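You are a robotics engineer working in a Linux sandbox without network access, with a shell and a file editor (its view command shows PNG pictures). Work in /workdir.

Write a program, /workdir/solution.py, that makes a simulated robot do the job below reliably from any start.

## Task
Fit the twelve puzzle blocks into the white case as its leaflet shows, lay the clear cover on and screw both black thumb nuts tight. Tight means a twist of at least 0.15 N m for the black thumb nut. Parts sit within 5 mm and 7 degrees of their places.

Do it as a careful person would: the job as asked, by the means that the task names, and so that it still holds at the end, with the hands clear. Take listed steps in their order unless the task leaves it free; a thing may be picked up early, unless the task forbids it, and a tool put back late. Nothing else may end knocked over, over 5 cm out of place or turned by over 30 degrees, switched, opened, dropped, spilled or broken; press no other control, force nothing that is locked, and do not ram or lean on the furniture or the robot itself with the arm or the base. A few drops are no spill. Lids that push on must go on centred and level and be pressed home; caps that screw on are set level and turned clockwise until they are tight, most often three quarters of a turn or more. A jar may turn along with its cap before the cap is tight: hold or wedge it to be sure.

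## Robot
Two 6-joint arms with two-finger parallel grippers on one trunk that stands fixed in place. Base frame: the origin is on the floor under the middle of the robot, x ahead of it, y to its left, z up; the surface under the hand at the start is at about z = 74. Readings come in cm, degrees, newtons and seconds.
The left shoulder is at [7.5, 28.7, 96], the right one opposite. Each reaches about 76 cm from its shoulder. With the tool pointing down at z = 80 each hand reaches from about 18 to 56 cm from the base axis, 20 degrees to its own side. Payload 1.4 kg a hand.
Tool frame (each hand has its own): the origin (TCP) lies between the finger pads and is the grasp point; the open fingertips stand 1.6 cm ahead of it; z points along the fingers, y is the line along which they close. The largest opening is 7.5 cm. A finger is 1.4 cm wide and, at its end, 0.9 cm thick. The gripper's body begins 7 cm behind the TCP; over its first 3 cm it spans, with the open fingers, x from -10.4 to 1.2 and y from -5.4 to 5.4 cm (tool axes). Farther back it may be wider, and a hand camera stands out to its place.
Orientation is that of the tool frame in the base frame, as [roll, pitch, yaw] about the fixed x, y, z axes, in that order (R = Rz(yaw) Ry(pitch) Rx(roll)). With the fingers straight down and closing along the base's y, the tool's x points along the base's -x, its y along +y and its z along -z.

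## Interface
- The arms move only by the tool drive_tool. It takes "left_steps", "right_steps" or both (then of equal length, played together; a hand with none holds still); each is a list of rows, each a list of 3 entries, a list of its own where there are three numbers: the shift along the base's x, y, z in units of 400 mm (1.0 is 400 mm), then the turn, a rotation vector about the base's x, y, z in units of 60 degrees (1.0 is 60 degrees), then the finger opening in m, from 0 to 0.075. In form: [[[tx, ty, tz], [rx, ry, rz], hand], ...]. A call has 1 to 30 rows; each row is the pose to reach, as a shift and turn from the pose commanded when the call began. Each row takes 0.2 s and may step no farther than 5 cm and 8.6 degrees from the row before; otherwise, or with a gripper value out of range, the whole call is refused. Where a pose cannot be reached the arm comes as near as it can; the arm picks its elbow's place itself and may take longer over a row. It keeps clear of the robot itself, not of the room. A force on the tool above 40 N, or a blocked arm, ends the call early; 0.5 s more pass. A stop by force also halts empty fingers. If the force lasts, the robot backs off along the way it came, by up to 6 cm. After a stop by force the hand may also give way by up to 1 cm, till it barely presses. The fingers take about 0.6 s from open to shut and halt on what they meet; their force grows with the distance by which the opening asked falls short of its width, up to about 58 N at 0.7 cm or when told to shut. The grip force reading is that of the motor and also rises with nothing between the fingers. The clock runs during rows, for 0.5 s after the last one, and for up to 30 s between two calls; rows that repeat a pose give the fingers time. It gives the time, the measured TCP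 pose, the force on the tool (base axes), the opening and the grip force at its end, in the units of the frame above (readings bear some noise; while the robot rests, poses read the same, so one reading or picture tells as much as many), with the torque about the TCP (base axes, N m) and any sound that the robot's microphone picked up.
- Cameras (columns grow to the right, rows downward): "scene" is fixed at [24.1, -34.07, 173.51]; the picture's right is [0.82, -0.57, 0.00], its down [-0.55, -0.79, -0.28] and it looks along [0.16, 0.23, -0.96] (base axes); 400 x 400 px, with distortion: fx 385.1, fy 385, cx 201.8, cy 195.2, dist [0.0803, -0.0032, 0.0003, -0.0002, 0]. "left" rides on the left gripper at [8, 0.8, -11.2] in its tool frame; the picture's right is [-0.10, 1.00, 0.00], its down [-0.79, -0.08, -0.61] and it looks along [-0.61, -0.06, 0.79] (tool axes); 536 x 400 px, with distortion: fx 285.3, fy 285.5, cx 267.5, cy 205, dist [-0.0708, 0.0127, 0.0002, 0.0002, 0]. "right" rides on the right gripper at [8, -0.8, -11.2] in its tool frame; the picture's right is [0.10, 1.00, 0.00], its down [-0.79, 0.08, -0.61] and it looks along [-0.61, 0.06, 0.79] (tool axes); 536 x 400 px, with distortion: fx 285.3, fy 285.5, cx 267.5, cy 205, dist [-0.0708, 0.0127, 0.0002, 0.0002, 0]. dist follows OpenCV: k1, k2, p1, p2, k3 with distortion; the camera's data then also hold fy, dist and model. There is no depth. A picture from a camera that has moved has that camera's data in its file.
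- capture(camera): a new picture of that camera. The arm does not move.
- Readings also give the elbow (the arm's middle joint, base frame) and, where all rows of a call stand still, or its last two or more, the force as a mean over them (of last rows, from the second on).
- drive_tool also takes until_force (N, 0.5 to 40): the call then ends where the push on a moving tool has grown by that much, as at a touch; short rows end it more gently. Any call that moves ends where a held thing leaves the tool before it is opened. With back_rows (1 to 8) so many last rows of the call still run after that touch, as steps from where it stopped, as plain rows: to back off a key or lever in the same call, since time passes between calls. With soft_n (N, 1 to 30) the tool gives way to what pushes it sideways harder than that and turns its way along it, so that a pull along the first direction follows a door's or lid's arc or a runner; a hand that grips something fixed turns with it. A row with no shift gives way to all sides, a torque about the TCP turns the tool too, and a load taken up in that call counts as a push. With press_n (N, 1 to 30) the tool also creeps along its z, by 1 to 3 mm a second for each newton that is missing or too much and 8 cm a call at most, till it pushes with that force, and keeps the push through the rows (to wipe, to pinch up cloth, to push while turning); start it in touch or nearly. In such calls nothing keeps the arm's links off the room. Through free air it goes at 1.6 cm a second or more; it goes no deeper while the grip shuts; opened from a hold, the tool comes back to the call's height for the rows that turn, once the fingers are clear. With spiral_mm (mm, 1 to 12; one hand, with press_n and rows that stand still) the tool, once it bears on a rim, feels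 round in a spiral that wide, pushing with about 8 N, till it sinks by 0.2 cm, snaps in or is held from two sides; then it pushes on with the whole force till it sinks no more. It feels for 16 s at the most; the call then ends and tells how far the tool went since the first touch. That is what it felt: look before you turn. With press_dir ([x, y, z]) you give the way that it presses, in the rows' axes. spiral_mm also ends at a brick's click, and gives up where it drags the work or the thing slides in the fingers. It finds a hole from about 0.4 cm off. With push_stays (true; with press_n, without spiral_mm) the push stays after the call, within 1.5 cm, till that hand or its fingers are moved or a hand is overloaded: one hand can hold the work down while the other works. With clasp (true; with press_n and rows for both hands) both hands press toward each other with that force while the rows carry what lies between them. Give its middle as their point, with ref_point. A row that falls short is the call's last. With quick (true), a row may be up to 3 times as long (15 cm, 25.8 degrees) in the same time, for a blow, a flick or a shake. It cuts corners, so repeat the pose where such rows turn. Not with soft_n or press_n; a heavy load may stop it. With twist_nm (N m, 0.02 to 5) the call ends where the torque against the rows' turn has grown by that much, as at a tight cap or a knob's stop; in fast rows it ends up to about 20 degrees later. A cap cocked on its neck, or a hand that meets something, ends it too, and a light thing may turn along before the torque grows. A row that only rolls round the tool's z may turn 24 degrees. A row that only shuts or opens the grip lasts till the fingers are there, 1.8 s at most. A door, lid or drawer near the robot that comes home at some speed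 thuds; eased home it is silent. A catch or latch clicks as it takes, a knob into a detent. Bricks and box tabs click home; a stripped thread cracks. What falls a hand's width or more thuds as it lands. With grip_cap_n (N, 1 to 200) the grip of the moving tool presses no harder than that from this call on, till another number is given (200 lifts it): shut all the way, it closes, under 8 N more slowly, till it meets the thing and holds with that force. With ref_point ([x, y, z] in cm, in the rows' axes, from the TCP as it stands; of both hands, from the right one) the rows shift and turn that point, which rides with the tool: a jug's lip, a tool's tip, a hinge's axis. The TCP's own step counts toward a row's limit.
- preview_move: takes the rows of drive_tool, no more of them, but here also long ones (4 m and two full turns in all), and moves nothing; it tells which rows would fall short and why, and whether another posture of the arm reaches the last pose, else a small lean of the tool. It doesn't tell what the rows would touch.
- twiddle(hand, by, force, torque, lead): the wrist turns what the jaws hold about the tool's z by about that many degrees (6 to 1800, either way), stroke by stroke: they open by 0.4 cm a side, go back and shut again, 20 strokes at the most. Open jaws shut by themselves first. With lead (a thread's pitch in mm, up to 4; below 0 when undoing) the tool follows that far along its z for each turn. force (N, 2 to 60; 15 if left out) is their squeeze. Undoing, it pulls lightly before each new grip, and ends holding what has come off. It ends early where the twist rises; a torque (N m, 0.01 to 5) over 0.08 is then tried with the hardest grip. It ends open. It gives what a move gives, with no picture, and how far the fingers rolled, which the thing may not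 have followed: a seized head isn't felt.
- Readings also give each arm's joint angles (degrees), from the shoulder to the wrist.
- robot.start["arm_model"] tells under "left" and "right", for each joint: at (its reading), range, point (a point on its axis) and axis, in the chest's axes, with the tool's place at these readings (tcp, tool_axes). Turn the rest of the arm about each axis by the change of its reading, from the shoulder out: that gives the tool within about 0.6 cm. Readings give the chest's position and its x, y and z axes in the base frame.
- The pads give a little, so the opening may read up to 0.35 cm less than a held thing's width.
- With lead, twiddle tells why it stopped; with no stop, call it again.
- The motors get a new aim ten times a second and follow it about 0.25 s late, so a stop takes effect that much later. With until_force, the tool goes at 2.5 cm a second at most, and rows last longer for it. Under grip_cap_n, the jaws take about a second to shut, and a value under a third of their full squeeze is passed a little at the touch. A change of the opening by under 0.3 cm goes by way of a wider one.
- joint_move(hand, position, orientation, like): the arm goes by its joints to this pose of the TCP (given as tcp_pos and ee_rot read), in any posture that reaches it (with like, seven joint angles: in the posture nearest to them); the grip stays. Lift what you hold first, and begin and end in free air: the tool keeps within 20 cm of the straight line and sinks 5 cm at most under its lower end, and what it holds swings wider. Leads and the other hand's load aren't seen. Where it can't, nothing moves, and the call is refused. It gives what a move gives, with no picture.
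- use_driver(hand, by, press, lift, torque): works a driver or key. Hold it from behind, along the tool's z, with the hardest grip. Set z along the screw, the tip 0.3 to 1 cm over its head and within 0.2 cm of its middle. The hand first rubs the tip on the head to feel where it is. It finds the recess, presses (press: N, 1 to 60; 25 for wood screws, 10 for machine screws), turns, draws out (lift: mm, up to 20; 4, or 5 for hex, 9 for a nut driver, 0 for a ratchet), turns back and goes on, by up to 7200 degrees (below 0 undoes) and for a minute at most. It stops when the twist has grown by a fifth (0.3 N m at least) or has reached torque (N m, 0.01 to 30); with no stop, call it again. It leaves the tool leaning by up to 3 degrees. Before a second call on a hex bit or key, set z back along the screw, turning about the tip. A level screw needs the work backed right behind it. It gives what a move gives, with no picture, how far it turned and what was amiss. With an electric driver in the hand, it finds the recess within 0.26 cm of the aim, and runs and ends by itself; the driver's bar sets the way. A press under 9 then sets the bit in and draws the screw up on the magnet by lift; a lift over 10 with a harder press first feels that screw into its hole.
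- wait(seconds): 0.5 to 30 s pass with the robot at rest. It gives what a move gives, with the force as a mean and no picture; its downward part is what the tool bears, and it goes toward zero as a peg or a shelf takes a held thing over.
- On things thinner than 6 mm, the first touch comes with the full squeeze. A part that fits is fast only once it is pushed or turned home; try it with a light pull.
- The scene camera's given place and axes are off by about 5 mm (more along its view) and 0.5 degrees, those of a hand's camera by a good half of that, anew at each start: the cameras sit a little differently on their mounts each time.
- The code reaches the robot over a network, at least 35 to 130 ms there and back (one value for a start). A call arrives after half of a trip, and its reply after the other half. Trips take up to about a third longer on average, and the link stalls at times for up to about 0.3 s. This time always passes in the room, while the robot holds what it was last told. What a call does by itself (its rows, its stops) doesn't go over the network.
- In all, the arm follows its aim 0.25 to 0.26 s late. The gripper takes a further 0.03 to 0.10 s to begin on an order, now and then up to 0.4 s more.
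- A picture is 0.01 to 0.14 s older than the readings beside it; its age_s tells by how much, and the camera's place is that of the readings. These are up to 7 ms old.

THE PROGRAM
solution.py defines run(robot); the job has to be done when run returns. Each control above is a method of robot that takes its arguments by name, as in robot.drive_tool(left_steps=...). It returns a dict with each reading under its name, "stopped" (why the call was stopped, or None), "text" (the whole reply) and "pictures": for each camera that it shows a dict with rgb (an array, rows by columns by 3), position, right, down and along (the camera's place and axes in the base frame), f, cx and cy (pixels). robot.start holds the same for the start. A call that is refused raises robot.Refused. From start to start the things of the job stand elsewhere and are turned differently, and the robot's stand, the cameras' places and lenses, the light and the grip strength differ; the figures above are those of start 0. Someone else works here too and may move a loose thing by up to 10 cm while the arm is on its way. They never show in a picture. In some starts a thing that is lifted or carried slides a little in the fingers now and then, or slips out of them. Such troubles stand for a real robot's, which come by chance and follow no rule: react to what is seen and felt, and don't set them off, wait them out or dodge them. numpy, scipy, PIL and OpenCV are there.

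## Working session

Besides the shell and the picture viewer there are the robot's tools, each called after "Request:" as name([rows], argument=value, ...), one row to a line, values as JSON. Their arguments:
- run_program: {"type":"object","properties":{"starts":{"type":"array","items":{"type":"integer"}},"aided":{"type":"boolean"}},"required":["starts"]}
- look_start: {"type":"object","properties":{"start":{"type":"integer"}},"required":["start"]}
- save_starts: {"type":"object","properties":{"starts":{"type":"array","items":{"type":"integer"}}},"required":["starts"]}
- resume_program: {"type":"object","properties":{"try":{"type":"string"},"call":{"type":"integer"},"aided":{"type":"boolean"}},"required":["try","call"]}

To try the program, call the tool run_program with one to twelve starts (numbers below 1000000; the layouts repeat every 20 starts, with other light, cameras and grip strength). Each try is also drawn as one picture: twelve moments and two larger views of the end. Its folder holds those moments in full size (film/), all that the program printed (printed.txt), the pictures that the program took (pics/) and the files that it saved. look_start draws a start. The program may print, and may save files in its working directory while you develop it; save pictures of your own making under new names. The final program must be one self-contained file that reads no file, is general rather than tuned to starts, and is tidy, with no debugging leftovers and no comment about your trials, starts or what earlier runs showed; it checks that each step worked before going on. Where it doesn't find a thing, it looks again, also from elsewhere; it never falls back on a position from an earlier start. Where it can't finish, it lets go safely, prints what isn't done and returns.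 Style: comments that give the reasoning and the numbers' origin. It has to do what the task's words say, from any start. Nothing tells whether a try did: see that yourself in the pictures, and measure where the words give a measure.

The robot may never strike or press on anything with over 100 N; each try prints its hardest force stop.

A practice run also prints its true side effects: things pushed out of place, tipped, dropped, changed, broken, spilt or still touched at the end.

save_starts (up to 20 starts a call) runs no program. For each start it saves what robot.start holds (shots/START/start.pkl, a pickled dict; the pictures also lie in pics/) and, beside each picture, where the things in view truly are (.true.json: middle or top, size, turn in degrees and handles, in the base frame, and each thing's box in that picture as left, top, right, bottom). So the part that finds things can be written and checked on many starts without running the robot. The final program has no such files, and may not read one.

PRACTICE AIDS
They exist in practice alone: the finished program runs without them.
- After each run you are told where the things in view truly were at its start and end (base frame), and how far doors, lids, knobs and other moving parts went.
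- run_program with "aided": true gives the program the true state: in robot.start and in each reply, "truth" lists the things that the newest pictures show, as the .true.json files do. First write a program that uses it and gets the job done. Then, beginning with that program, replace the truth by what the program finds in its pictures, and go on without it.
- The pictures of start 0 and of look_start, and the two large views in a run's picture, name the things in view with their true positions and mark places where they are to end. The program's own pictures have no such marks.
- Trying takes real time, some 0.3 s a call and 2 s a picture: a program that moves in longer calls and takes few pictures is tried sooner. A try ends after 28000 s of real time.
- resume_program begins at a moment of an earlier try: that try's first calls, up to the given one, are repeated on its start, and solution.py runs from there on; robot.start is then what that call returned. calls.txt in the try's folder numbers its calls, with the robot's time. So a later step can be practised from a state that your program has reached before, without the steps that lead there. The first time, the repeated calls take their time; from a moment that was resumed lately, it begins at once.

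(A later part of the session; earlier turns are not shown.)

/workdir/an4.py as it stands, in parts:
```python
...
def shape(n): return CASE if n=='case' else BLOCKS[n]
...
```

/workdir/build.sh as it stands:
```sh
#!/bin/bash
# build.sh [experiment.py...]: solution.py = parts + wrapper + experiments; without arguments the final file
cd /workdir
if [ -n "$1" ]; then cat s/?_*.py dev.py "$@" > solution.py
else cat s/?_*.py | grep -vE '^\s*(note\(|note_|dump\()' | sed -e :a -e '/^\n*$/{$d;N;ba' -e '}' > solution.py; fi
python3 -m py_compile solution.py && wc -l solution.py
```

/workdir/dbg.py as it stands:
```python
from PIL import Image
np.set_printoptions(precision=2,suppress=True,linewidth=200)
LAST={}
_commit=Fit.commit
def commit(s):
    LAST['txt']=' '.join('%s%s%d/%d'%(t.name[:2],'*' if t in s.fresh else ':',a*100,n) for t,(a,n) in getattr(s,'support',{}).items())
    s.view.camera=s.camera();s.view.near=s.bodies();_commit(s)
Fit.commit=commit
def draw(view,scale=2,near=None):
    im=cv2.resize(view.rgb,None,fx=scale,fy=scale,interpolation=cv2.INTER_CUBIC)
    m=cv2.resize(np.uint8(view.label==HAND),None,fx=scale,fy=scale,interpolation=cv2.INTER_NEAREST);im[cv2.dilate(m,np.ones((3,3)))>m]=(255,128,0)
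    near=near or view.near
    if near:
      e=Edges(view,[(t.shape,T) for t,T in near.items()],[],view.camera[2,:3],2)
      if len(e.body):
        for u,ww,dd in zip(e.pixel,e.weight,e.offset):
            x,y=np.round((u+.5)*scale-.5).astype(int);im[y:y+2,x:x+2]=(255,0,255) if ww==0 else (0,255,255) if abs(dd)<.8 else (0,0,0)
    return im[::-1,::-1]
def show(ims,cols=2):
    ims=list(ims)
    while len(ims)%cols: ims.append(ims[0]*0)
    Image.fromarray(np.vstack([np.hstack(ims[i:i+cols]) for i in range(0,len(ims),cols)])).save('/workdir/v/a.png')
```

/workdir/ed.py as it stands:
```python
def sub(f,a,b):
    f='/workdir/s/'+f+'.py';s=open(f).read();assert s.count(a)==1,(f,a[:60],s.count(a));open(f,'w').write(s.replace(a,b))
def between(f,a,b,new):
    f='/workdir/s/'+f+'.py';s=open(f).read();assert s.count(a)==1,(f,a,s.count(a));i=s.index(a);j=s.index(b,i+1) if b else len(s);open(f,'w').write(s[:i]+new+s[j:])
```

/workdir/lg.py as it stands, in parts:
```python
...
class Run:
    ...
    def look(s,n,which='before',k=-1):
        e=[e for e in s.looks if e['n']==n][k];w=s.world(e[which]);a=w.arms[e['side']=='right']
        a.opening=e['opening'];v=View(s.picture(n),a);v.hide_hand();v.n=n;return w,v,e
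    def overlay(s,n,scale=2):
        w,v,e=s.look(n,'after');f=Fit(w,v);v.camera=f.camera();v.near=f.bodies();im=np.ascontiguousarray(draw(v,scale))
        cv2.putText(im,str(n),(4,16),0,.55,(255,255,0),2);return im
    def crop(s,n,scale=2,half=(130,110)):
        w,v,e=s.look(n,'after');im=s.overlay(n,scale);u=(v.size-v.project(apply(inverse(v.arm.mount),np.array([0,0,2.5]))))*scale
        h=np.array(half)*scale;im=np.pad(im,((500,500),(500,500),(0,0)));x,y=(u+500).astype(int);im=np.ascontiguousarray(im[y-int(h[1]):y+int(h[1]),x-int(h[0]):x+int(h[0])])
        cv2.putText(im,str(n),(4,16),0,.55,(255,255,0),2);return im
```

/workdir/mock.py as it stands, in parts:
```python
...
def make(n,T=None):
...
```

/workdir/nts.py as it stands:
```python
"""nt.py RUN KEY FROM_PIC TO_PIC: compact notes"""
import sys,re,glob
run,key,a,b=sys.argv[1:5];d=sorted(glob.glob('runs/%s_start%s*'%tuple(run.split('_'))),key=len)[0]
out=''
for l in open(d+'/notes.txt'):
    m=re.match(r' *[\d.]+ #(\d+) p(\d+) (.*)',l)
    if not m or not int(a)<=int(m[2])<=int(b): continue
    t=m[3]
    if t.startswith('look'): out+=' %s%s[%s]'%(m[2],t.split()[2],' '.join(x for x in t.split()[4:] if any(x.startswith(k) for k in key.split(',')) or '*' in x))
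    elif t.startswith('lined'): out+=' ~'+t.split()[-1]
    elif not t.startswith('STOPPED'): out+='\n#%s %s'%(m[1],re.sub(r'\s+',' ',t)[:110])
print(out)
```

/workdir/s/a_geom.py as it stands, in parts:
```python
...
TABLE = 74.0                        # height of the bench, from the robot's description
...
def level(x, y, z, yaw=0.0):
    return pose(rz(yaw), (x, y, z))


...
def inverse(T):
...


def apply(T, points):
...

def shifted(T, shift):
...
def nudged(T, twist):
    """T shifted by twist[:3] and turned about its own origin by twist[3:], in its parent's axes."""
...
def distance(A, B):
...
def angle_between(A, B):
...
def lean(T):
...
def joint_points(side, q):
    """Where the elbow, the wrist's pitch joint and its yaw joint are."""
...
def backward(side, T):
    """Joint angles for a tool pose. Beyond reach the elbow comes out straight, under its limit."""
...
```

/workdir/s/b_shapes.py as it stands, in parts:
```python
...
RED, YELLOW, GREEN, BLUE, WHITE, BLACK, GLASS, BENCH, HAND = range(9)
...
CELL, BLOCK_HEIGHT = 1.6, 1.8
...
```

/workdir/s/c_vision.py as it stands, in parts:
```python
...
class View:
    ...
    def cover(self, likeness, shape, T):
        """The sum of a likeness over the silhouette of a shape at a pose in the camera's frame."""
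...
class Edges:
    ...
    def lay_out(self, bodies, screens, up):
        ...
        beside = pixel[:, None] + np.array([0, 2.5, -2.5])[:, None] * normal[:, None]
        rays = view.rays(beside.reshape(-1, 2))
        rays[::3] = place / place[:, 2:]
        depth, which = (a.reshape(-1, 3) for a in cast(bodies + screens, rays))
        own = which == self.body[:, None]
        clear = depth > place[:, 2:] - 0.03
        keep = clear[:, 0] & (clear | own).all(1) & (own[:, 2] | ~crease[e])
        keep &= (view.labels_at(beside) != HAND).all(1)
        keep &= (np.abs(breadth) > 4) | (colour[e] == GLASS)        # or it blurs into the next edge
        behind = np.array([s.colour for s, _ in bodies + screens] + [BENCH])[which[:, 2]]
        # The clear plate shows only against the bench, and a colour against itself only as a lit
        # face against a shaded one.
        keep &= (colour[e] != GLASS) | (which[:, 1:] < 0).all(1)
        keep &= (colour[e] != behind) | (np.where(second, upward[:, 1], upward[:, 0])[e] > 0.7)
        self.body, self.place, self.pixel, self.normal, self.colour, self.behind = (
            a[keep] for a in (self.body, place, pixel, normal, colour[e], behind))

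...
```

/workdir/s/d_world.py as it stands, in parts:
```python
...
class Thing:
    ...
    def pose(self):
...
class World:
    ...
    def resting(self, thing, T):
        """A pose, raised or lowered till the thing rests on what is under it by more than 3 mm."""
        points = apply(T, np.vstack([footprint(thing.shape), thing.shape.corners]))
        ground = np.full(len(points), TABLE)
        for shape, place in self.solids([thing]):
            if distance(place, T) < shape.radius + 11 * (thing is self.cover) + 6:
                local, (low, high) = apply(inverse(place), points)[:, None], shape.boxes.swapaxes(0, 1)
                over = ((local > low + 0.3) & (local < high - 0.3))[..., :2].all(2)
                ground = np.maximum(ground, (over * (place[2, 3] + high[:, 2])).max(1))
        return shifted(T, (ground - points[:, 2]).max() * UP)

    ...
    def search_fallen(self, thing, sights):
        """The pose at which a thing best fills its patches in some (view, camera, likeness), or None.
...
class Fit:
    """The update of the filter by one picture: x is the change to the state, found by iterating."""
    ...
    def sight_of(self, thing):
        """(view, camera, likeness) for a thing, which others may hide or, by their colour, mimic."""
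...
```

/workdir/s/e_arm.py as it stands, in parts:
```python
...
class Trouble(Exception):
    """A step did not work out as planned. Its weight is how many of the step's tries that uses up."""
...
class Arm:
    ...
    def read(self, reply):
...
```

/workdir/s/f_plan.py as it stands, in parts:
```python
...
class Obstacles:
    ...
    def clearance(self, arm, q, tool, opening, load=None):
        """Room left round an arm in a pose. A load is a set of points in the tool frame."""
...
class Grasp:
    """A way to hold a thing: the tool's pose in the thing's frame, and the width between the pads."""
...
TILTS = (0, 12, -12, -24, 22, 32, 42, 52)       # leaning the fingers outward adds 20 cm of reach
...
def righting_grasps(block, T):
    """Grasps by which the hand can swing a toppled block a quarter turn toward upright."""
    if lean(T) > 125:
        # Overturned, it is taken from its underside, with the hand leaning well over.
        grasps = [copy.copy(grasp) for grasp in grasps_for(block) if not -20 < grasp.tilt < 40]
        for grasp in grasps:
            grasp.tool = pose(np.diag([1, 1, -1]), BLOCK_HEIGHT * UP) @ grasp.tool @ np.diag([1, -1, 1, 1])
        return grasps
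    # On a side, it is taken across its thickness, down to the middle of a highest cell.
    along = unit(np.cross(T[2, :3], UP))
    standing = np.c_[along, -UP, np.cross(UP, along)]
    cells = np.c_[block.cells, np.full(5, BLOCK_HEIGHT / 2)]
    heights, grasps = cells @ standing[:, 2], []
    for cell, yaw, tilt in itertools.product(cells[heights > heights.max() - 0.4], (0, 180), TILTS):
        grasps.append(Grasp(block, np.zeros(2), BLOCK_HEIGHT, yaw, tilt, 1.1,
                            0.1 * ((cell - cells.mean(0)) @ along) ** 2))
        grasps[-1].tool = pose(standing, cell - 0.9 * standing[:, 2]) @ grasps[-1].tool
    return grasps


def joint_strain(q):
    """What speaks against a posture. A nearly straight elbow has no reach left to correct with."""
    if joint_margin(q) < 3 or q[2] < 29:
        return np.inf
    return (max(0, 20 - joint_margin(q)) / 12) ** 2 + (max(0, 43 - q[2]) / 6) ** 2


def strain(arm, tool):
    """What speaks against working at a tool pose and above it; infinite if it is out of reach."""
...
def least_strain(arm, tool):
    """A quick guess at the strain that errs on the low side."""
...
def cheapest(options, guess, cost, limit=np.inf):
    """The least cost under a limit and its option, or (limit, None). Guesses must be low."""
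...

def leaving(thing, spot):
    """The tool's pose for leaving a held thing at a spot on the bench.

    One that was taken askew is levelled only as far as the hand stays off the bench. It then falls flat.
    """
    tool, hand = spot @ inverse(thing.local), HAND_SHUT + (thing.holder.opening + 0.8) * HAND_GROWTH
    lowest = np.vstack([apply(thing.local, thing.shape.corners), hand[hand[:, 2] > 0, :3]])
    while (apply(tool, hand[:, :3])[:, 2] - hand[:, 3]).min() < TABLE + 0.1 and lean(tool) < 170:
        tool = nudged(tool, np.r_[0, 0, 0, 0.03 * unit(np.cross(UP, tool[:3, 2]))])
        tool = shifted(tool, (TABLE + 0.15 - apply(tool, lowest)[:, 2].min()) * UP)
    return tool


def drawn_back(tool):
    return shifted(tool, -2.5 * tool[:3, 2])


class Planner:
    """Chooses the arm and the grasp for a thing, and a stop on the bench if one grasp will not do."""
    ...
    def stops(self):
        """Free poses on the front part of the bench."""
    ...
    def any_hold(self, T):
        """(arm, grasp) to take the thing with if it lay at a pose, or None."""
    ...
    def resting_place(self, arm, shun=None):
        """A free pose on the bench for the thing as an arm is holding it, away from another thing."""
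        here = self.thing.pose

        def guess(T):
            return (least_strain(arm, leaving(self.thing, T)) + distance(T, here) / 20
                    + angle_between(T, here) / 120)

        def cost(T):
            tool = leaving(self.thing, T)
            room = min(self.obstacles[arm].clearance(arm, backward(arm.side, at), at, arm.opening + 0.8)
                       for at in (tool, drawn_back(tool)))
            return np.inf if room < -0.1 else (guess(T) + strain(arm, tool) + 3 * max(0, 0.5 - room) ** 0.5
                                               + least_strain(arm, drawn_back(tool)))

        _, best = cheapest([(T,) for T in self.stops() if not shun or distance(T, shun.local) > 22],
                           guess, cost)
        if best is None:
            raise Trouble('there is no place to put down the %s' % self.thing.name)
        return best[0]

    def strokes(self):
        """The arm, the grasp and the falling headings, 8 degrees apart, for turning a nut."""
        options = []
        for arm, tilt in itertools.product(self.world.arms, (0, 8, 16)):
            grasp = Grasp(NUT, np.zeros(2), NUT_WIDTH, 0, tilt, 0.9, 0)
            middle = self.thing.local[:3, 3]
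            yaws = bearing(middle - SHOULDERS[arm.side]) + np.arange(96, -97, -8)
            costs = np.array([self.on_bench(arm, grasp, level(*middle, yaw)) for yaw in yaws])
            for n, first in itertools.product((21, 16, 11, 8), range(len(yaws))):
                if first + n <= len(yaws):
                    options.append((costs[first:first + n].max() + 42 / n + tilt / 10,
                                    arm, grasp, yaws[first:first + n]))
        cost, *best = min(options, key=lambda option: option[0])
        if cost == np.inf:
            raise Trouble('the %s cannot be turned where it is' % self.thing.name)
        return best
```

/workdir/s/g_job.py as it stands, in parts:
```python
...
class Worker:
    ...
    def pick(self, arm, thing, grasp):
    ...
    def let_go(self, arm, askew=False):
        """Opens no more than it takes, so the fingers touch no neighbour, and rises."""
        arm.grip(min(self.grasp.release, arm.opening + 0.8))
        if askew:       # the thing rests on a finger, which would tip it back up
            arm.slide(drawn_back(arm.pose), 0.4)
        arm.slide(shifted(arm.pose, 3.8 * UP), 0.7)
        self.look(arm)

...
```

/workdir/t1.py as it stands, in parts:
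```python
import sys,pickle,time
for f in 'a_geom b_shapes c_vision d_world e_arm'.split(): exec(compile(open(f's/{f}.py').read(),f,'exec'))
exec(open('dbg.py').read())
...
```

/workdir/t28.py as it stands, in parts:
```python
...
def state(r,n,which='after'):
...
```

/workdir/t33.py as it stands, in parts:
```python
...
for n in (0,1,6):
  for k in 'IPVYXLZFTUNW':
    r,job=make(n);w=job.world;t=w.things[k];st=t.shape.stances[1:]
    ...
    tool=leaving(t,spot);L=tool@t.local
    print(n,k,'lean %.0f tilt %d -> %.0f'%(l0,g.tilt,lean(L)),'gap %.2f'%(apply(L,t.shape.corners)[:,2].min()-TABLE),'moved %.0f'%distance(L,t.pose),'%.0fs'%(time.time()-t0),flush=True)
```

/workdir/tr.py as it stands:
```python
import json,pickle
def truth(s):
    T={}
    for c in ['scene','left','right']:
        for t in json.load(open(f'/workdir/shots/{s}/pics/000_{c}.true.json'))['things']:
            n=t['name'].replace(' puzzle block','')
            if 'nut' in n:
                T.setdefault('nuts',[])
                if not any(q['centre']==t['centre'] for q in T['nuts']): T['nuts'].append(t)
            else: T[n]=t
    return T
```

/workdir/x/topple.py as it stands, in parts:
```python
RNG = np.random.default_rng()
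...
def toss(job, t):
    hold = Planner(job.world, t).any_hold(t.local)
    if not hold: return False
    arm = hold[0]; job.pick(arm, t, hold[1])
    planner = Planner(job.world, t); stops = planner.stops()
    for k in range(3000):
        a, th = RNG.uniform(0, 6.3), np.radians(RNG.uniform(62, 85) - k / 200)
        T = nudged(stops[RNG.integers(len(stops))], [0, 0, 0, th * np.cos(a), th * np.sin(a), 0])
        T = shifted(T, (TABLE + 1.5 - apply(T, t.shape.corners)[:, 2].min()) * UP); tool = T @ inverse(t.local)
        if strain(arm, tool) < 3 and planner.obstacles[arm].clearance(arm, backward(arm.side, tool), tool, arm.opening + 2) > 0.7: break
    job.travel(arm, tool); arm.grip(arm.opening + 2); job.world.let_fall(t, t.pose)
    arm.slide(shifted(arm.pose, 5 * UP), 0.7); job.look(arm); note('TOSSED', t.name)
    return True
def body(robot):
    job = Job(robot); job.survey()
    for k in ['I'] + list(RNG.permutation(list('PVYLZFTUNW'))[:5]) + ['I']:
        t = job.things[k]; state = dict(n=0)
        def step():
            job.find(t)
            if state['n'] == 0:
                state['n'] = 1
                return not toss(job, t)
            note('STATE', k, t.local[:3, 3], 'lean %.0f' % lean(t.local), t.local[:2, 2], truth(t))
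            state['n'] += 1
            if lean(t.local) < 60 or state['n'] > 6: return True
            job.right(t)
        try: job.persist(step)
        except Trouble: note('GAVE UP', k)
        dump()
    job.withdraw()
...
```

```bash
cd /workdir; export OMP_NUM_THREADS=1; cat > t34.py <<'EOF'
from mock import *
rng=np.random.default_rng(1)
n=0
for k in 'IPVYXLZFT':
    r,job=make(n);w=job.world;t=w.things[k];st=t.shape.stances[1:]
    S=st[rng.integers(len(st))];stops=Planner(w,t).stops();t.local=stops[rng.integers(len(stops))]@S
    if k not in 'VXT': continue
    p=Planner(w,t);arm,g=p.any_hold(t.local);job.pick(arm,t,g)
    res=[]
    for T in stops[::2]:
        tool=leaving(t,T);res.append((p.obstacles[arm].clearance(arm,backward(arm.side,tool),tool,arm.opening+.8),p.obstacles[arm].clearance(arm,backward(arm.side,tool),drawn_back(tool),arm.opening+.8),strain(arm,tool),lean(tool@t.local),tool[2,3]))
    res=np.array(res);ok=res[res[:,2]<9];print(k,arm.side,g.tilt,len(res),len(ok),ok[np.argsort(-ok[:,0])[:3]])
    for T,x in zip(stops[::2],res):
        if x[2]<9:
            tool=leaving(t,T);q=backward(arm.side,tool);print(q,joint_points(arm.side,q+0)[:,2]);break
EOF
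python3 t34.py
```

```text
V right 0 164 45 [[ 0.28  1.37  1.4  25.78 76.8 ]
 [-0.1   0.21  0.   25.78 76.8 ]
 [-0.21 -0.19  0.   25.78 76.8 ]]
[-30.47  41.51 148.35 -37.31 -60.65  30.8 ] [115.77  90.6   84.04]
X right 0 112 31 [[-0.36  0.79  1.89 24.06 76.94]
 [-0.45 -0.28  0.   24.06 76.94]
 [-0.45  0.47  2.03 24.06 76.94]]
[-27.05  52.42 161.48 -84.51 -50.01  57.83] [112.1   88.42  83.72]
T right 0 152 41 [[-0.1  -0.28  0.   24.06 76.94]
 [-0.22  0.51  0.05 24.06 76.94]
 [-0.36  0.79  1.89 24.06 76.94]]
[-22.12  64.08  85.73  70.33 -57.77 -44.9 ] [107.54  89.38  83.72]
```

```bash
cd /workdir; export OMP_NUM_THREADS=1; python3 - <<'EOF'
from ed import *
sub('f_plan','def leaving(thing, spot):','def leaving(thing, spot, room=0.1):')
sub('f_plan','''    while (apply(tool, hand[:, :3])[:, 2] - hand[:, 3]).min() < TABLE + 0.1 and lean(tool) < 170:
''','''    hand[:, 3] += np.where(hand[:, 2] < -6.5, room, 0.1)
    while (apply(tool, hand[:, :3])[:, 2] - hand[:, 3]).min() < TABLE and lean(tool) < 170:
''')
between('f_plan','''        here = self.thing.pose

        def guess(T):''','''    def strokes''','''        thing, origin = self.thing, level(0, 0, TABLE)
        # A hand that lies low finds more places if it stays above the height of the other blocks.
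        holds = [inverse(origin) @ leaving(thing, origin, room) for room in (0.1, BLOCK_HEIGHT + 0.4)]

        def guess(tool):
            return (least_strain(arm, tool) + distance(tool, arm.pose) / 20
                    + angle_between(tool, arm.pose) / 120 + lean(tool @ thing.local) / 15)

        def cost(tool):
            room = min(self.obstacles[arm].clearance(arm, backward(arm.side, T), T, arm.opening + 0.8)
                       for T in (tool, drawn_back(tool)))
            return np.inf if room < -0.1 else (guess(tool) + strain(arm, tool) + 3 * max(0, 0.5 - room) ** 0.5
                                               + least_strain(arm, drawn_back(tool)))

        _, best = cheapest([(T @ hold,) for T in self.stops() for hold in holds
                            if not shun or distance(T, shun.local) > 22], guess, cost)
        if best is None:
            raise Trouble('there is no place to put down the %s' % thing.name)
        return best[0] @ thing.local

''')
EOF
python3 t33.py | awk '{printf "%s | ", $0} NR%2==0{print ""}'
```

```text
0 I lean 90 tilt 0 -> 40 gap 0.78 moved 4 3s | 0 P lean 90 tilt 12 -> 36 gap 0.15 moved 7 3s | 
0 V lean 90 tilt 0 -> 36 gap 0.15 moved 4 2s | 0 Y no hold 90 [ 59.3  -30.28] | 
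0 X lean 90 tilt 0 -> 34 gap 0.15 moved 5 2s | 0 L lean 180 tilt -24 -> 112 gap 0.15 moved 3 2s | 
0 Z lean 90 tilt 12 -> 33 gap 0.15 moved 5 2s | 0 F lean 90 tilt 0 -> 34 gap 0.15 moved 8 2s | 
0 T lean 90 tilt 0 -> 34 gap 0.15 moved 4 2s | 0 U lean 90 tilt 0 -> 34 gap 0.15 moved 4 2s | 
0 N lean 180 tilt 42 -> 101 gap 0.15 moved 3 3s | 0 W lean 90 tilt 0 -> 34 gap 0.15 moved 6 3s | 
1 I lean 90 tilt 0 -> 28 gap 1.01 moved 8 3s | 1 P lean 90 tilt 12 -> 36 gap 0.15 moved 5 3s | 
1 V lean 90 tilt 0 -> 36 gap 0.15 moved 5 3s | 1 Y lean 90 tilt 0 -> 33 gap 0.15 moved 10 3s | 
1 X lean 90 tilt 0 -> 34 gap 0.15 moved 11 2s | 1 L lean 90 tilt 0 -> 31 gap 0.15 moved 11 2s | 
1 Z lean 180 tilt -24 -> 100 gap 0.15 moved 2 3s | 1 F lean 90 tilt 0 -> 34 gap 0.15 moved 5 2s | 
1 T lean 90 tilt 12 -> 33 gap 0.15 moved 5 2s | 1 U lean 90 tilt 0 -> 34 gap 0.15 moved 8 2s | 
1 N lean 90 tilt 0 -> 38 gap 0.15 moved 5 2s | 1 W lean 90 tilt 32 -> 34 gap 0.15 moved 4 2s | 
6 I lean 90 tilt 12 -> 28 gap 0.58 moved 10 3s | 6 P lean 90 tilt 0 -> 34 gap 0.15 moved 8 2s | 
6 V lean 90 tilt 0 -> 36 gap 0.15 moved 6 2s | 6 Y lean 180 tilt -24 -> 101 gap 0.15 moved 2 2s | 
6 X lean 90 tilt 0 -> 34 gap 0.15 moved 4 2s | 6 L lean 90 tilt 0 -> 31 gap 0.15 moved 6 2s | 
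6 Z lean 90 tilt 0 -> 38 gap 0.15 moved 8 2s | 6 F lean 90 tilt 0 -> 36 gap 0.15 moved 12 2s | 
6 T lean 90 tilt 0 -> 34 gap 0.15 moved 5 2s | 6 U lean 90 tilt 0 -> 38 gap 0.15 moved 8 2s | 
6 N lean 90 tilt 0 -> 38 gap 0.15 moved 5 2s | 6 W lean 90 tilt 0 -> 34 gap 0.15 moved 4 2s | 
```

```bash
cd /workdir; sed -i 's/    job = Job(robot); job.survey()/    job = Job(robot); job.survey(); job.persist(job.take_stock)/' x/topple.py; ./build.sh x/topple.py
```

```text
2478 solution.py
```

Request:
run_program(starts=[55,56,2,6], aided=true)

```text
start 55: the program ran to its end; ended at 389 s after 142 calls; force stops 0; side effects: none; picture: runs/025_start55/film.png
truly, at the start (base frame, cm): puzzle case middle [42.9, 4.6, 75.9], turned -85.0 degrees; straight puzzle block middle [72.5, 31.1, 74.9], turned -21.0 degrees; squat puzzle block middle [37.8, 37.0, 74.9], turned -111.0 degrees; branched puzzle block middle [53.8, -17.8, 74.9], turned 25.0 degrees; corner puzzle block middle [36.8, -20.9, 74.9], turned -178.0 degrees; elbow puzzle block middle [67.4, -26.1, 74.9], turned 87.0 degrees; cross puzzle block middle [41.0, 28.5, 74.9], turned -153.0 degrees; forked puzzle block middle [37.5, -11.0, 74.9], turned 84.0 degrees; zigzag puzzle block middle [51.3, 35.4, 74.9], turned 119.0 degrees; arch puzzle block middle [44.4, -15.5, 74.9], turned -85.0 degrees; hammer puzzle block middle [59.5, 33.0, 74.9], turned 67.0 degrees; stair puzzle block middle [49.5, 22.8, 74.9], turned -79.0 degrees; stepped puzzle block middle [44.9, -26.4, 74.9], turned 41.0 degrees; window cover middle [57.6, 3.1, 75.1], turned -90.0 degrees; black thumb nut middle [32.1, 4.3, 74.7], turned 138.0 degrees; black thumb nut middle [34.6, 21.1, 74.7], turned 55.0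 degrees
truly, at the end (base frame, cm): puzzle case middle [42.9, 4.6, 75.9], turned -85.0 degrees; straight puzzle block middle [72.5, 31.1, 74.9], turned -21.0 degrees; squat puzzle block middle [36.4, -11.5, 74.9], turned -86.0 degrees; branched puzzle block middle [37.8, -25.9, 74.9], turned 137.0 degrees; corner puzzle block middle [34.0, 37.7, 74.9], turned -88.0 degrees; elbow puzzle block middle [67.4, -26.1, 74.9], turned 87.0 degrees; cross puzzle block middle [41.0, 28.5, 74.9], turned -153.0 degrees; forked puzzle block middle [53.8, -11.8, 74.9], turned -37.0 degrees; zigzag puzzle block middle [54.9, 25.7, 74.9], turned 169.0 degrees; arch puzzle block middle [44.4, -15.5, 74.9], turned -85.0 degrees; hammer puzzle block middle [59.5, 33.0, 74.9], turned 67.0 degrees; stair puzzle block middle [49.0, 22.6, 74.9], turned -71.0 degrees; stepped puzzle block middle [44.9, -26.4, 74.9], turned 41.0 degrees; window cover middle [57.6, 3.1, 75.1], turned -90.0 degrees; black thumb nut middle [32.1, 4.3, 74.7], turned 138.0 degrees; black thumb nut middle [34.6, 21.1, 74.7], turned 55.0 degrees
sim 389 real 387 cpu 116 pics 54

start 56: the program ran to its end; ended at 793 s after 318 calls; force stops 0; side effects: none; picture: runs/025_start56/film.png
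truly, at the start (base frame, cm): puzzle case middle [40.0, 5.3, 75.9], turned -91.0 degrees; straight puzzle block middle [56.7, 35.5, 74.9], turned 75.0 degrees; squat puzzle block middle [34.7, 27.2, 74.9], turned -115.0 degrees; branched puzzle block middle [64.2, -24.0, 74.9], turned -75.0 degrees; corner puzzle block middle [53.1, -15.5, 74.9], turned 23.0 degrees; elbow puzzle block middle [54.2, -23.8, 74.9], turned -13.0 degrees; cross puzzle block middle [50.6, 21.8, 74.9], turned 140.0 degrees; forked puzzle block middle [44.0, -12.6, 74.9], turned 18.0 degrees; zigzag puzzle block middle [42.6, 27.3, 74.9], turned 97.0 degrees; arch puzzle block middle [35.8, -12.8, 74.9], turned 64.0 degrees; hammer puzzle block middle [53.1, 29.1, 74.9], turned 88.0 degrees; stair puzzle block middle [40.0, 20.5, 74.9], turned -90.0 degrees; stepped puzzle block middle [42.7, -24.6, 74.9], turned 148.0 degrees; window cover middle [55.6, 2.8, 75.1], turned -93.0 degrees; black thumb nut middle [70.6, 30.8, 74.7], turned 144.0 degrees; black thumb nut middle [39.5, 34.2, 74.7], turned 67.0 degrees
truly, at the end (base frame, cm): puzzle case middle [40.0, 5.3, 75.9], turned -91.0 degrees; straight puzzle block middle [49.2, 29.2, 74.9], turned 127.0 degrees; squat puzzle block middle [34.7, 27.2, 74.9], turned -115.0 degrees; branched puzzle block middle [50.8, -17.0, 74.9], turned -148.0 degrees; corner puzzle block middle [61.5, -18.0, 74.9], turned 168.0 degrees; elbow puzzle block middle [53.5, -21.9, 74.9], turned -92.0 degrees; cross puzzle block middle [50.5, 21.8, 74.9], turned 140.0 degrees; forked puzzle block middle [44.0, -12.5, 74.9], turned 18.0 degrees; zigzag puzzle block middle [42.6, 27.3, 74.9], turned 97.0 degrees; arch puzzle block middle [37.1, -20.1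, 74.9], turned 9.0 degrees; hammer puzzle block middle [41.3, -18.9, 74.9], turned 107.0 degrees; stair puzzle block middle [40.0, 20.5, 74.9], turned -90.0 degrees; stepped puzzle block middle [42.7, -24.6, 74.9], turned 148.0 degrees; window cover middle [55.6, 2.8, 75.1], turned -93.0 degrees; black thumb nut middle [70.6, 30.8, 74.7], turned 144.0 degrees; black thumb nut middle [39.5, 34.2, 74.7], turned 67.0 degrees
Held up, as the I is not where it was.
Held up, as the I is not where it was.
sim 793 real 803 cpu 242 pics 124

start 2: the program ran to its end; ended at 752 s after 305 calls; force stops 0; side effects: none; picture: runs/025_start2/film.png
truly, at the start (base frame, cm): puzzle case middle [34.9, 4.5, 75.9], turned -91.0 degrees; straight puzzle block middle [53.5, 32.7, 74.9], turned -69.0 degrees; squat puzzle block middle [43.5, 32.1, 74.9], turned -97.0 degrees; branched puzzle block middle [48.3, -23.4, 74.9], turned 157.0 degrees; corner puzzle block middle [34.9, -26.0, 74.9], turned 159.0 degrees; elbow puzzle block middle [60.2, -22.9, 74.9], turned 17.0 degrees; cross puzzle block middle [63.0, 30.5, 74.9], turned 155.0 degrees; forked puzzle block middle [31.6, -18.2, 74.9], turned -4.0 degrees; zigzag puzzle block middle [32.8, 36.8, 74.9], turned 9.0 degrees; arch puzzle block middle [51.4, -10.9, 74.9], turned 51.0 degrees; hammer puzzle block middle [46.0, 23.4, 74.9], turned 82.0 degrees; stair puzzle block middle [36.8, 24.2, 74.9], turned -60.0 degrees; stepped puzzle block middle [39.9, -12.9, 74.9], turned -145.0 degrees; window cover middle [50.7, 5.8, 75.1], turned -84.0 degrees; black thumb nut middle [55.3, 26.4, 74.7], turned 151.0 degrees; black thumb nut middle [29.4, 21.9, 74.7], turned 14.0 degrees
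truly, at the end (base frame, cm): puzzle case middle [34.9, 4.5, 75.9], turned -91.0 degrees; straight puzzle block middle [30.8, 31.2, 74.8], turned 151.0 degrees; squat puzzle block middle [43.5, 32.1, 74.9], turned -97.0 degrees; branched puzzle block middle [48.4, -16.2, 74.9], turned 162.0 degrees; corner puzzle block middle [34.9, -26.0, 74.9], turned 159.0 degrees; elbow puzzle block middle [31.3, -12.5, 74.9], turned 87.0 degrees; cross puzzle block middle [63.0, 30.5, 74.9], turned 155.0 degrees; forked puzzle block middle [51.2, 27.4, 74.9], turned -118.0 degrees; zigzag puzzle block middle [33.0, 36.7, 74.9], turned 9.0 degrees; arch puzzle block middle [50.0, -12.8, 74.9], turned 68.0 degrees; hammer puzzle block middle [55.5, 22.0, 74.9], turned -90.0 degrees; stair puzzle block middle [36.9, 24.1, 74.9], turned -60.0 degrees; stepped puzzle block middle [39.9, -12.9, 74.9], turned -145.0 degrees; window cover middle [50.7, 5.8, 75.1], turned -84.0 degrees; black thumb nut middle [55.3, 26.4, 74.7], turned 151.0 degrees; black thumb nut middle [29.4, 21.9, 74.7], turned 14.0 degrees
Held up, as the left arm did not get there (out of reach).
Held up, as the left arm did not get there (out of reach).
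Held up, as the right arm did not get there (out of reach).
sim 752 real 756 cpu 224 pics 112

start 6: the program ran to its end; ended at 1151 s after 484 calls; force stops 0; side effects: none; picture: runs/025_start6/film.png
truly, at the start (base frame, cm): puzzle case middle [29.5, -11.2, 75.9], turned -89.0 degrees; straight puzzle block middle [42.5, 8.0, 74.9], turned 41.0 degrees; squat puzzle block middle [33.6, 19.6, 74.9], turned 73.0 degrees; branched puzzle block middle [50.8, -29.1, 74.9], turned -84.0 degrees; corner puzzle block middle [55.6, -39.5, 74.9], turned 64.0 degrees; elbow puzzle block middle [44.5, -37.5, 74.9], turned -99.0 degrees; cross puzzle block middle [43.3, 22.4, 74.9], turned 87.0 degrees; forked puzzle block middle [27.5, -42.5, 74.9], turned 79.0 degrees; zigzag puzzle block middle [25.2, 7.9, 74.9], turned -10.0 degrees; arch puzzle block middle [25.0, -33.0, 74.9], turned 65.0 degrees; hammer puzzle block middle [53.8, 23.3, 74.9], turned 164.0 degrees; stair puzzle block middle [58.9, 15.5, 74.9], turned 89.0 degrees; stepped puzzle block middle [35.8, -28.9, 74.9], turned -70.0 degrees; window cover middle [43.5, -10.8, 75.1], turned -94.0 degrees; black thumb nut middle [34.3, 6.1, 74.7], turned 84.0 degrees; black thumb nut middle [52.7, 15.6, 74.7], turned -174.0 degrees
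truly, at the end (base frame, cm): puzzle case middle [29.5, -11.2, 75.9], turned -89.0 degrees; straight puzzle block middle [38.9, 19.1, 74.8], turned 29.0 degrees; squat puzzle block middle [32.6, 13.1, 74.9], turned 20.0 degrees; branched puzzle block middle [50.8, -29.1, 74.9], turned -84.0 degrees; corner puzzle block middle [55.6, -39.5, 74.9], turned 64.0 degrees; elbow puzzle block middle [40.4, -34.1, 74.9], turned -65.0 degrees; cross puzzle block middle [43.3, 22.4, 74.9], turned 87.0 degrees; forked puzzle block middle [27.5, -42.5, 74.9], turned 79.0 degrees; zigzag puzzle block middle [25.2, 7.9, 74.9], turned -10.0 degrees; arch puzzle block middle [44.6, 14.5, 74.9], turned 61.0 degrees; hammer puzzle block middle [45.4, -27.1, 74.9], turned -142.0 degrees; stair puzzle block middle [58.9, 15.5, 74.9], turned 89.0 degrees; stepped puzzle block middle [35.8, -28.9, 74.9], turned -70.0 degrees; window cover middle [43.5, -10.8, 75.1], turned -94.0 degrees; black thumb nut middle [34.3, 6.1, 74.7], turned 84.0 degrees; black thumb nut middle [52.7, 15.6, 74.7], turned -174.0 degrees
Held up, as the left arm does not reach that far.
Held up, as the U is not where it was.
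Held up, as the U is not where it was.
sim 1151 real 1131 cpu 328 pics 186
```

```bash
cd /workdir; python3 t29.py 025_55 025_56 025_2 025_6; grep -h "sure\|second" runs/025_start5[56]/notes.txt | head -3; grep -c look runs/025_start5[56]/notes.txt; grep -n "se\*" runs/025_start5[56]/notes.txt | cut -c1-100
```

```text
025_55
F: p24[0 0.97] (0)
Z: p31[1 0.94] (0)
P: p39[0 0.95] (0)
V: p46[1 0.90] (0)
Y: p54[1 0.96] (0)
025_56
I: p21[92 0.97] (90) R! <p22 t where it was> (90) R! <p24 t where it was> (90) R! p32[94 0.95] (90) R p41[95 0.98] (90) R p51[91 0.99] (90)
V: p59[1 0.87] (0)
Y: p67[91 0.96] (90) R p76[90 0.96] (90) R p84[88 0.95] (90) R p93[0 0.91] (0)
U: p101[0 0.91] (0)
L: p109[0 0.94] (0)
T: p117[0 0.93] (0)
I: p124[1 0.97] (0)
025_2
I: p21[1 0.92] (0)
Y: p28[0 0.93] (0)
T: p36[0 0.97] (0)
U: p44[1 0.93] (0)
L: p52[17 0.96] (18)
F: p59[1 0.95] (0)
I: p67[93 0.98] (90) R p77[92 0.99] (90) R <p81 (out of reach)> <p81 (out of reach)> p85[100 0.96] (90) R <p90 (out of reach)> p94[96 0.97] (90) R p103[93 0.98] (90) R p112[91 0.97] (90)
025_6
I: p21[89 0.97] (90) R p30[89 0.97] (90) R p39[94 0.96] (90) R p47[90 0.98] (90) R p56[89 0.98] (90) R p64[89 0.97] (90)
P: p72[0 0.95] (0)
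L: p80[0 0.94] (0)
T: p88[1 0.94] (0)
U: p95[89 0.94] (90) R p104[168 0.89] (180) R p114[90 0.97] (90) R <p118 reach that far> p124[125 0.74] (0) R <p125 t where it was> p129[140 0.76] (0) R <p131 t where it was> p135[155 0.81] (0)
I: p142[92 0.97] (90) R p151[88 0.98] (90) R p160[89 0.98] (90) R p170[94 0.98] (90) R p178[89 0.99] (90) R p186[89 0.98] (90)
runs/025_start55/notes.txt:52
runs/025_start56/notes.txt:122
```

```bash
cd /workdir; export OMP_NUM_THREADS=1; python3 nts.py 025_56 Y 67 93 | cut -c1-260; python3 - <<'EOF'
from lg import *
ims=[]
r=Run('025_56')
for n in (70,71,72,73,74,80,81,82): ims.append(r.crop(n,1.5,(100,90)))
r=Run('025_6')
for n in (122,123,124,127): ims.append(cv2.resize(r.overlay(n,1),(300,270)))
show(ims,4)
EOF
```

```text
 67r[Y:59/47]
#166 stances [(177, 4555), (88, 4691), (95, 4693), (96, 4755), (1, 5114), (89, 5253), (87, 5663), (91, 6295)]
#166 fallen Y [ 51.24 -19.92 75.65] lean 91 [-0.4 -0.92] 6295.0 6587.0
#166 STATE Y [ 51.24 -19.92 75.65] lean 91 [-0.4 -0.92] {'centre': [51.1, -20.1, 75.6], 'size': [6.3, 3.1, 1.8], 'y
#166 RIGHT Y 91 ('right', 12) 68r[Y:100/28] 69r[Y:94/17] ~1.71 70r[Y:100/17] ~0.82
#173 down [-0.02 -0.5 0.7 ]
#174 gripped 1.65 71r[Y:100/12] 72r[Y:91/12] 73r[Y:50/56] 74r[Y:5/37] 75r[Y:58/48] 76r[Y:37/43]
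#190 stances [(1, 4192), (90, 4238), (89, 4243), (177, 4346), (88, 4446), (90, 4657), (90, 5282), (89, 5781)]
#190 fallen Y [ 48.29 -19.17 75.64] lean 90 [ 0.49 -0.87] 5793.0 6049.0
#190 STATE Y [ 48.29 -19.17 75.64] lean 90 [ 0.49 -0.87] {'centre': [49.1, -19.4, 75.6], 'size': [6.3, 3.1, 1.8], '
#190 RIGHT Y 90 ('right', 0) 77r[] 78r[Y:100/11] ~0.74
#195 down [-1.17 -0. -5.54]
#196 gripped 1.67 79r[Y:100/11] 80r[Y:84/13] 81r[Y:13/51] 82r[Y:39/46] 83r[Y:6/30] 84r[Y:61/44]
#212 stances [(1, 3964), (1, 4028), (88, 4052), (172, 4068), (92, 4429), (177, 4544), (90, 5103), (90, 5675)]
#212 fallen Y [ 48.39 -19.24 75.64] lean 88 [ 0.49 -0.87] 5684.0 5962.0
#212 STATE Y [ 48.39 -19.24 75.64] lean 88 [ 0.49 -0.87] {'centre': [49.2, -19.5, 75.6], 'size': [6.3, 3.1, 1.8], '
#212 RIGHT Y 88 ('right', 0) 85r[] 86r[Y:100/32] ~3.28 87r[Y:100/11] ~0.75
#219 down [1.36 0.36 1.1 ]
#220 gripped 1.69 88r[Y:100/10] 89r[Y:78/14] 90r[Y:100/52] 91r[Y:100/33] 92r[Y:97/42] 93r[Y:97/47]
#236 stances [(91, 4239), (176, 4446), (83, 4924), (97, 4927), (17, 5646), (2, 6246), (0, 6255), (1, 6281)]
#236 fallen Y [ 50.59 -17.71 74.01] lean 0 [0. 0.] 6317.0 6905.0
#236 STATE Y [ 50.59 -17.71 74. ] lean 0 [0. 0.] {'centre': [50.8, -17.0, 74.9], 'size': [6.3, 3.1, 1.8], 'yaw': -1
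```

View /workdir/v/a.png

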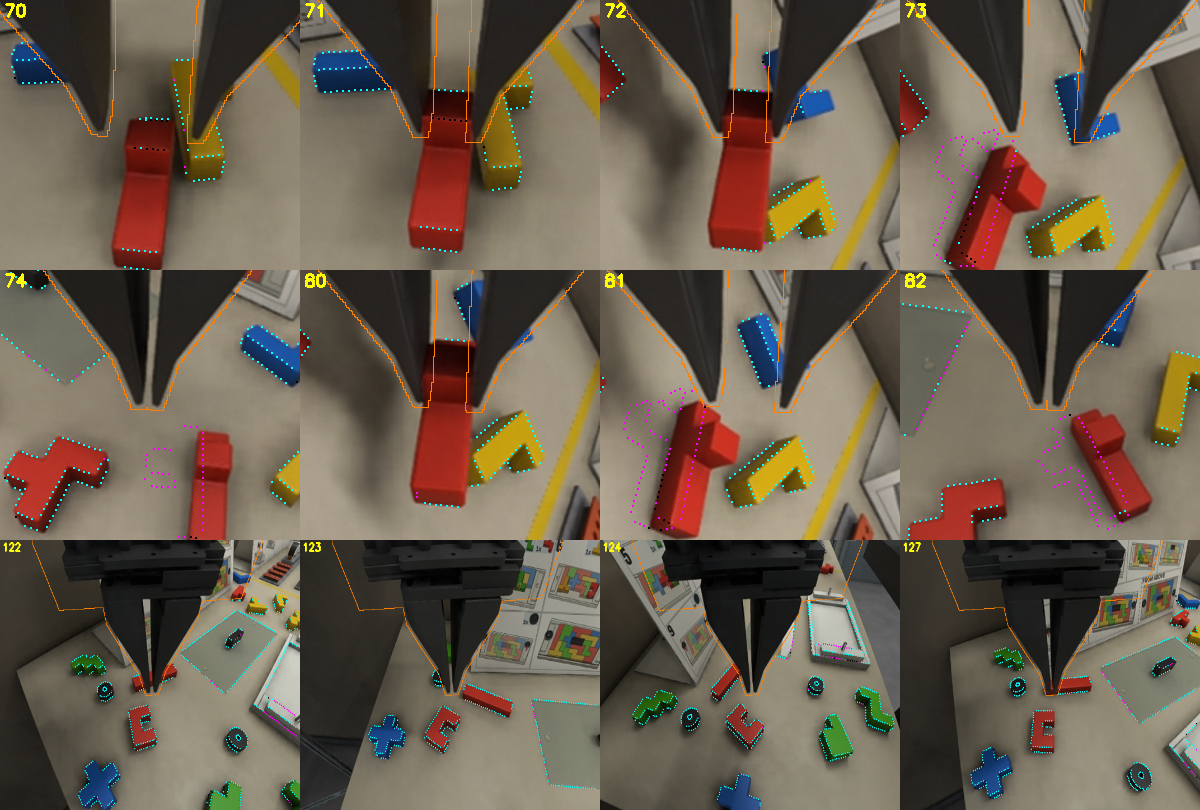

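```bash
cd /workdir; export OMP_NUM_THREADS=1; python3 nts.py 025_6 U,I 114 126 | cut -c1-220; python3 - <<'EOF'
from lg import *
def note(*a): print(*a)
import lg; lg.note=note
r=Run('025_6')
sights=[]
for n in (122,123,124):
    w,v,e=r.look(n,'after');t=w.things['U'];sights.append(Fit(w,v).sight_of(t))
print(t.local[:3,3],lean(t.local),w.things['I'].local[:3,3],w.things['I'].sure)
print([v.cover(l,t.shape,inverse(c)@t.local) for v,c,l in sights],[v.cover(np.abs(l),t.shape,inverse(c)@t.local) for v,c,l in sights], w.resting(t,t.local)[:3,3])
w.search_fallen(t,sights)
show([np.uint8(np.dstack([l]*3)*100+128)[::-1,::-1] for v,c,l in sights],3)
EOF
```

```text
 114l[I:100/17 U:32/59]
#300 stances [(85, 3736), (84, 3749), (94, 3750), (95, 3764), (90, 4985), (90, 5025), (89, 5468), (90, 5491)]
#300 fallen U [45.66 13.65 75.62] lean 90 [0.5 0.86] 5491.0 5651.0
#300 STATE U [45.66 13.65 75.62] lean 90 [0.5 0.86] {'centre': [46.8, 14.5, 75.6], 'size': [3.1, 4.7, 1.8], 'yaw': 
#300 RIGHT U 90 ('left', 0) 115l[I:100/23 U:100/19] 116l[I:93/15 U:100/10] ~0.73
#305 down [ 0.8 -0.46 0.48]
#306 gripped 1.69 117l[I:100/13 U:100/11] 118l[U*100/14]
#310 TROUBLE the left arm does not reach that far 119l[I:100/32 U:86/15] 120l[U:93/15] 121l[U*97/41] 122l[I:100/13 U:100/50] 123l[I:100/46 U:100/49] 124l[I:100/27 U:100/47]
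#326 stances [(102, 3838), (78, 4135), (102, 4151), (71, 4667), (25, 4687), (5, 5127), (125, 5236), (18, 5792)]
#326 fallen U [44.14 15.62 76.56] lean 125 [-0.35 -0.74] 5239.0 7065.0
#326 STATE U [44.14 15.62 76.56] lean 125 [-0.35 -0.74] {'centre': [44.6, 14.5, 74.9], 'size': [3.1, 4.7, 1.8], 'ya
#326 RIGHT U 125 ('left', 42) 125l[I:100/61 U*100/42]
#328 TROUBLE the U is not where it was 126l[I:100/61 U:100/42]
[44.   14.58 73.99] 0.4967566688545298 [47.57  8.02 74.73] True
[np.float32(2127.0), np.float32(2189.0), np.float32(2154.0)] [np.float32(2285.0), np.float32(2387.0), np.float32(2400.0)] [44.   14.58 76.32]
stances [(102, 3838), (78, 4135), (102, 4151), (71, 4667), (25, 4687), (5, 5127), (125, 5236), (18, 5792)]
fallen U [44.14 15.62 76.56] lean 125 [-0.35 -0.74] 5239.0 7065.0
```

```bash
cd /workdir; export OMP_NUM_THREADS=1; python3 - <<'EOF'
from ed import *
sub('d_world','''            if distance(place, T) < shape.radius + 11 * (thing is self.cover) + 6:
''','''            if distance(place, T) < shape.radius + 11 * (thing is self.cover) + 6 and lean(place) < 30:
''')
sub('c_vision','''        keep &= (np.abs(breadth) > 4) | (colour[e] == GLASS)        # or it blurs into the next edge
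''','''        # The edge of a narrow face blurs into the next. A toppled block may show no better ones.
        toppled = np.array([T[:3, 2] @ up < 0.5 for _, T in bodies])[self.body]
        keep &= (np.abs(breadth) > 4) | (colour[e] == GLASS) | toppled
''')
sub('f_plan','''    return shifted(tool, -2.5 * tool[:3, 2])
''','''    """Clear of a thing that rests on the lower finger, with too little rise to tip it back up."""
    return shifted(tool, tool[:3, 2] * [-3, -3, -1])
''')
sub('g_job','''        if askew:       # the thing rests on a finger, which would tip it back up
''','''        if askew:
''')
sub('f_plan','lean(tool @ thing.local) / 15)','lean(tool @ thing.local) / 5)')
between('f_plan','''    heights, grasps = cells @ standing''','''def joint_strain''','''    heights, grasps = cells @ standing[:, 2], []
    for cell, yaw, tilt in itertools.product(cells[heights > heights.max() - 0.4], (0, 180), TILTS):
        grasp = Grasp(block, np.zeros(2), BLOCK_HEIGHT, yaw, tilt, 1.1, 0)
        grasp.tool = pose(standing, cell - 0.9 * standing[:, 2]) @ grasp.tool
        # The I is too low to be rolled on the bench. The hand has to slant it up by one end.
        if np.ptp(heights) > 1 or cell @ along * (grasp.tool[:3, 2] @ along) < -2:
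            grasps.append(grasp)
    return grasps


''')
EOF
sed -i "s/for k in 'IPVYXLZFTUNW':/for k in 'IIIYLN':/" t33.py; sed -i "s/'gap %.2f'/'roll %.0f gap %.2f'%(np.degrees(np.arcsin(abs(L[2,0]))),0) if 0 else 'L2 %s gap'%L[2,:3],'%.2f'/" t33.py; python3 t33.py
```

```text
0 I no hold 90 [46.4 18.3]
0 I no hold 90 [57.95 16.48]
0 I no hold 90 [ 38.18 -18.85]
0 Y no hold 90 [ 59.3  -30.28]
0 L lean 90 tilt 0 -> 38 L2 [0.19 0.58 0.79] gap 0.15 moved 6 2s
0 N lean 180 tilt -24 -> 105 L2 [ 0.    0.97 -0.26] gap 0.15 moved 5 2s
1 I no hold 90 [ 53.55 -21.32]
1 I lean 90 tilt 42 -> 31 L2 [-0.38 -0.34  0.86] gap 0.15 moved 8 2s
1 I no hold 90 [44.1  9.4]
1 Y lean 90 tilt 0 -> 33 L2 [0.38 0.38 0.84] gap 0.15 moved 4 3s
1 L lean 180 tilt -24 -> 105 L2 [-0.97  0.   -0.26] gap 0.15 moved 2 3s
1 N lean 180 tilt -24 -> 105 L2 [ 0.    0.97 -0.26] gap 0.15 moved 4 3s
6 I lean 90 tilt 42 -> 31 L2 [0.38 0.34 0.86] gap 0.15 moved 2 3s
6 I lean 90 tilt 42 -> 31 L2 [-0.38 -0.34  0.86] gap 0.15 moved 4 3s
6 I lean 90 tilt 42 -> 31 L2 [-0.38 -0.34  0.86] gap 0.15 moved 4 3s
6 Y lean 90 tilt 0 -> 33 L2 [0.38 0.38 0.84] gap 0.15 moved 9 2s
6 L lean 180 tilt -24 -> 110 L2 [ 0.94  0.   -0.34] gap 0.15 moved 3 4s
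6 N lean 90 tilt 0 -> 28 L2 [-0.21 -0.41  0.89] gap 0.24 moved 8 4s
```

```bash
cd /workdir; export OMP_NUM_THREADS=1; python3 - <<'EOF'
from ed import *
between('f_plan','''        # The I is too low to be rolled''','''def joint_strain''','''        # The I is too low to be rolled far on the bench. The hand had better slant it up by one end.
        if np.ptp(heights) < 1 and (cell @ along) * (grasp.tool[:3, 2] @ along) > -2:
            grasp.cost += 15
        grasps.append(grasp)
    return grasps


''')
s=open('x/topple.py').read()
s=s.replace("['I'] + list(RNG.permutation(list('PVYLZFTUNW'))[:5]) + ['I']","'YLNPI'").replace("RNG.uniform(62, 85)","RNG.uniform(75, 90)")
s=s.replace("""            if lean(t.local) < 60 or state['n'] > 6: return True""","""            if lean(t.local) < 60 and state['n'] == 2 and not state.get('again'): state.update(n=0, again=1); return False
            if lean(t.local) < 60 or state['n'] > 5: return True""")
s=s.replace("    for k in range(3000):\n        a, th = RNG.uniform(0, 6.3),","    for k in range(3000):\n        a, th = RNG.uniform(0, 6.3) if k > 1500 else RNG.choice([0, 1, 2, 3]) * np.pi / 2,")
s=s.replace("T = nudged(stops[RNG.integers(len(stops))], [0, 0, 0, th * np.cos(a), th * np.sin(a), 0])","T = stops[RNG.integers(len(stops))] @ nudged(np.eye(4), [0, 0, 0, th * np.cos(a), th * np.sin(a), 0])").replace("TABLE + 1.5 -","TABLE + 1.0 -")
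open('x/topple.py','w').write(s)
EOF
./build.sh x/topple.py
```

```text
2485 solution.py
```

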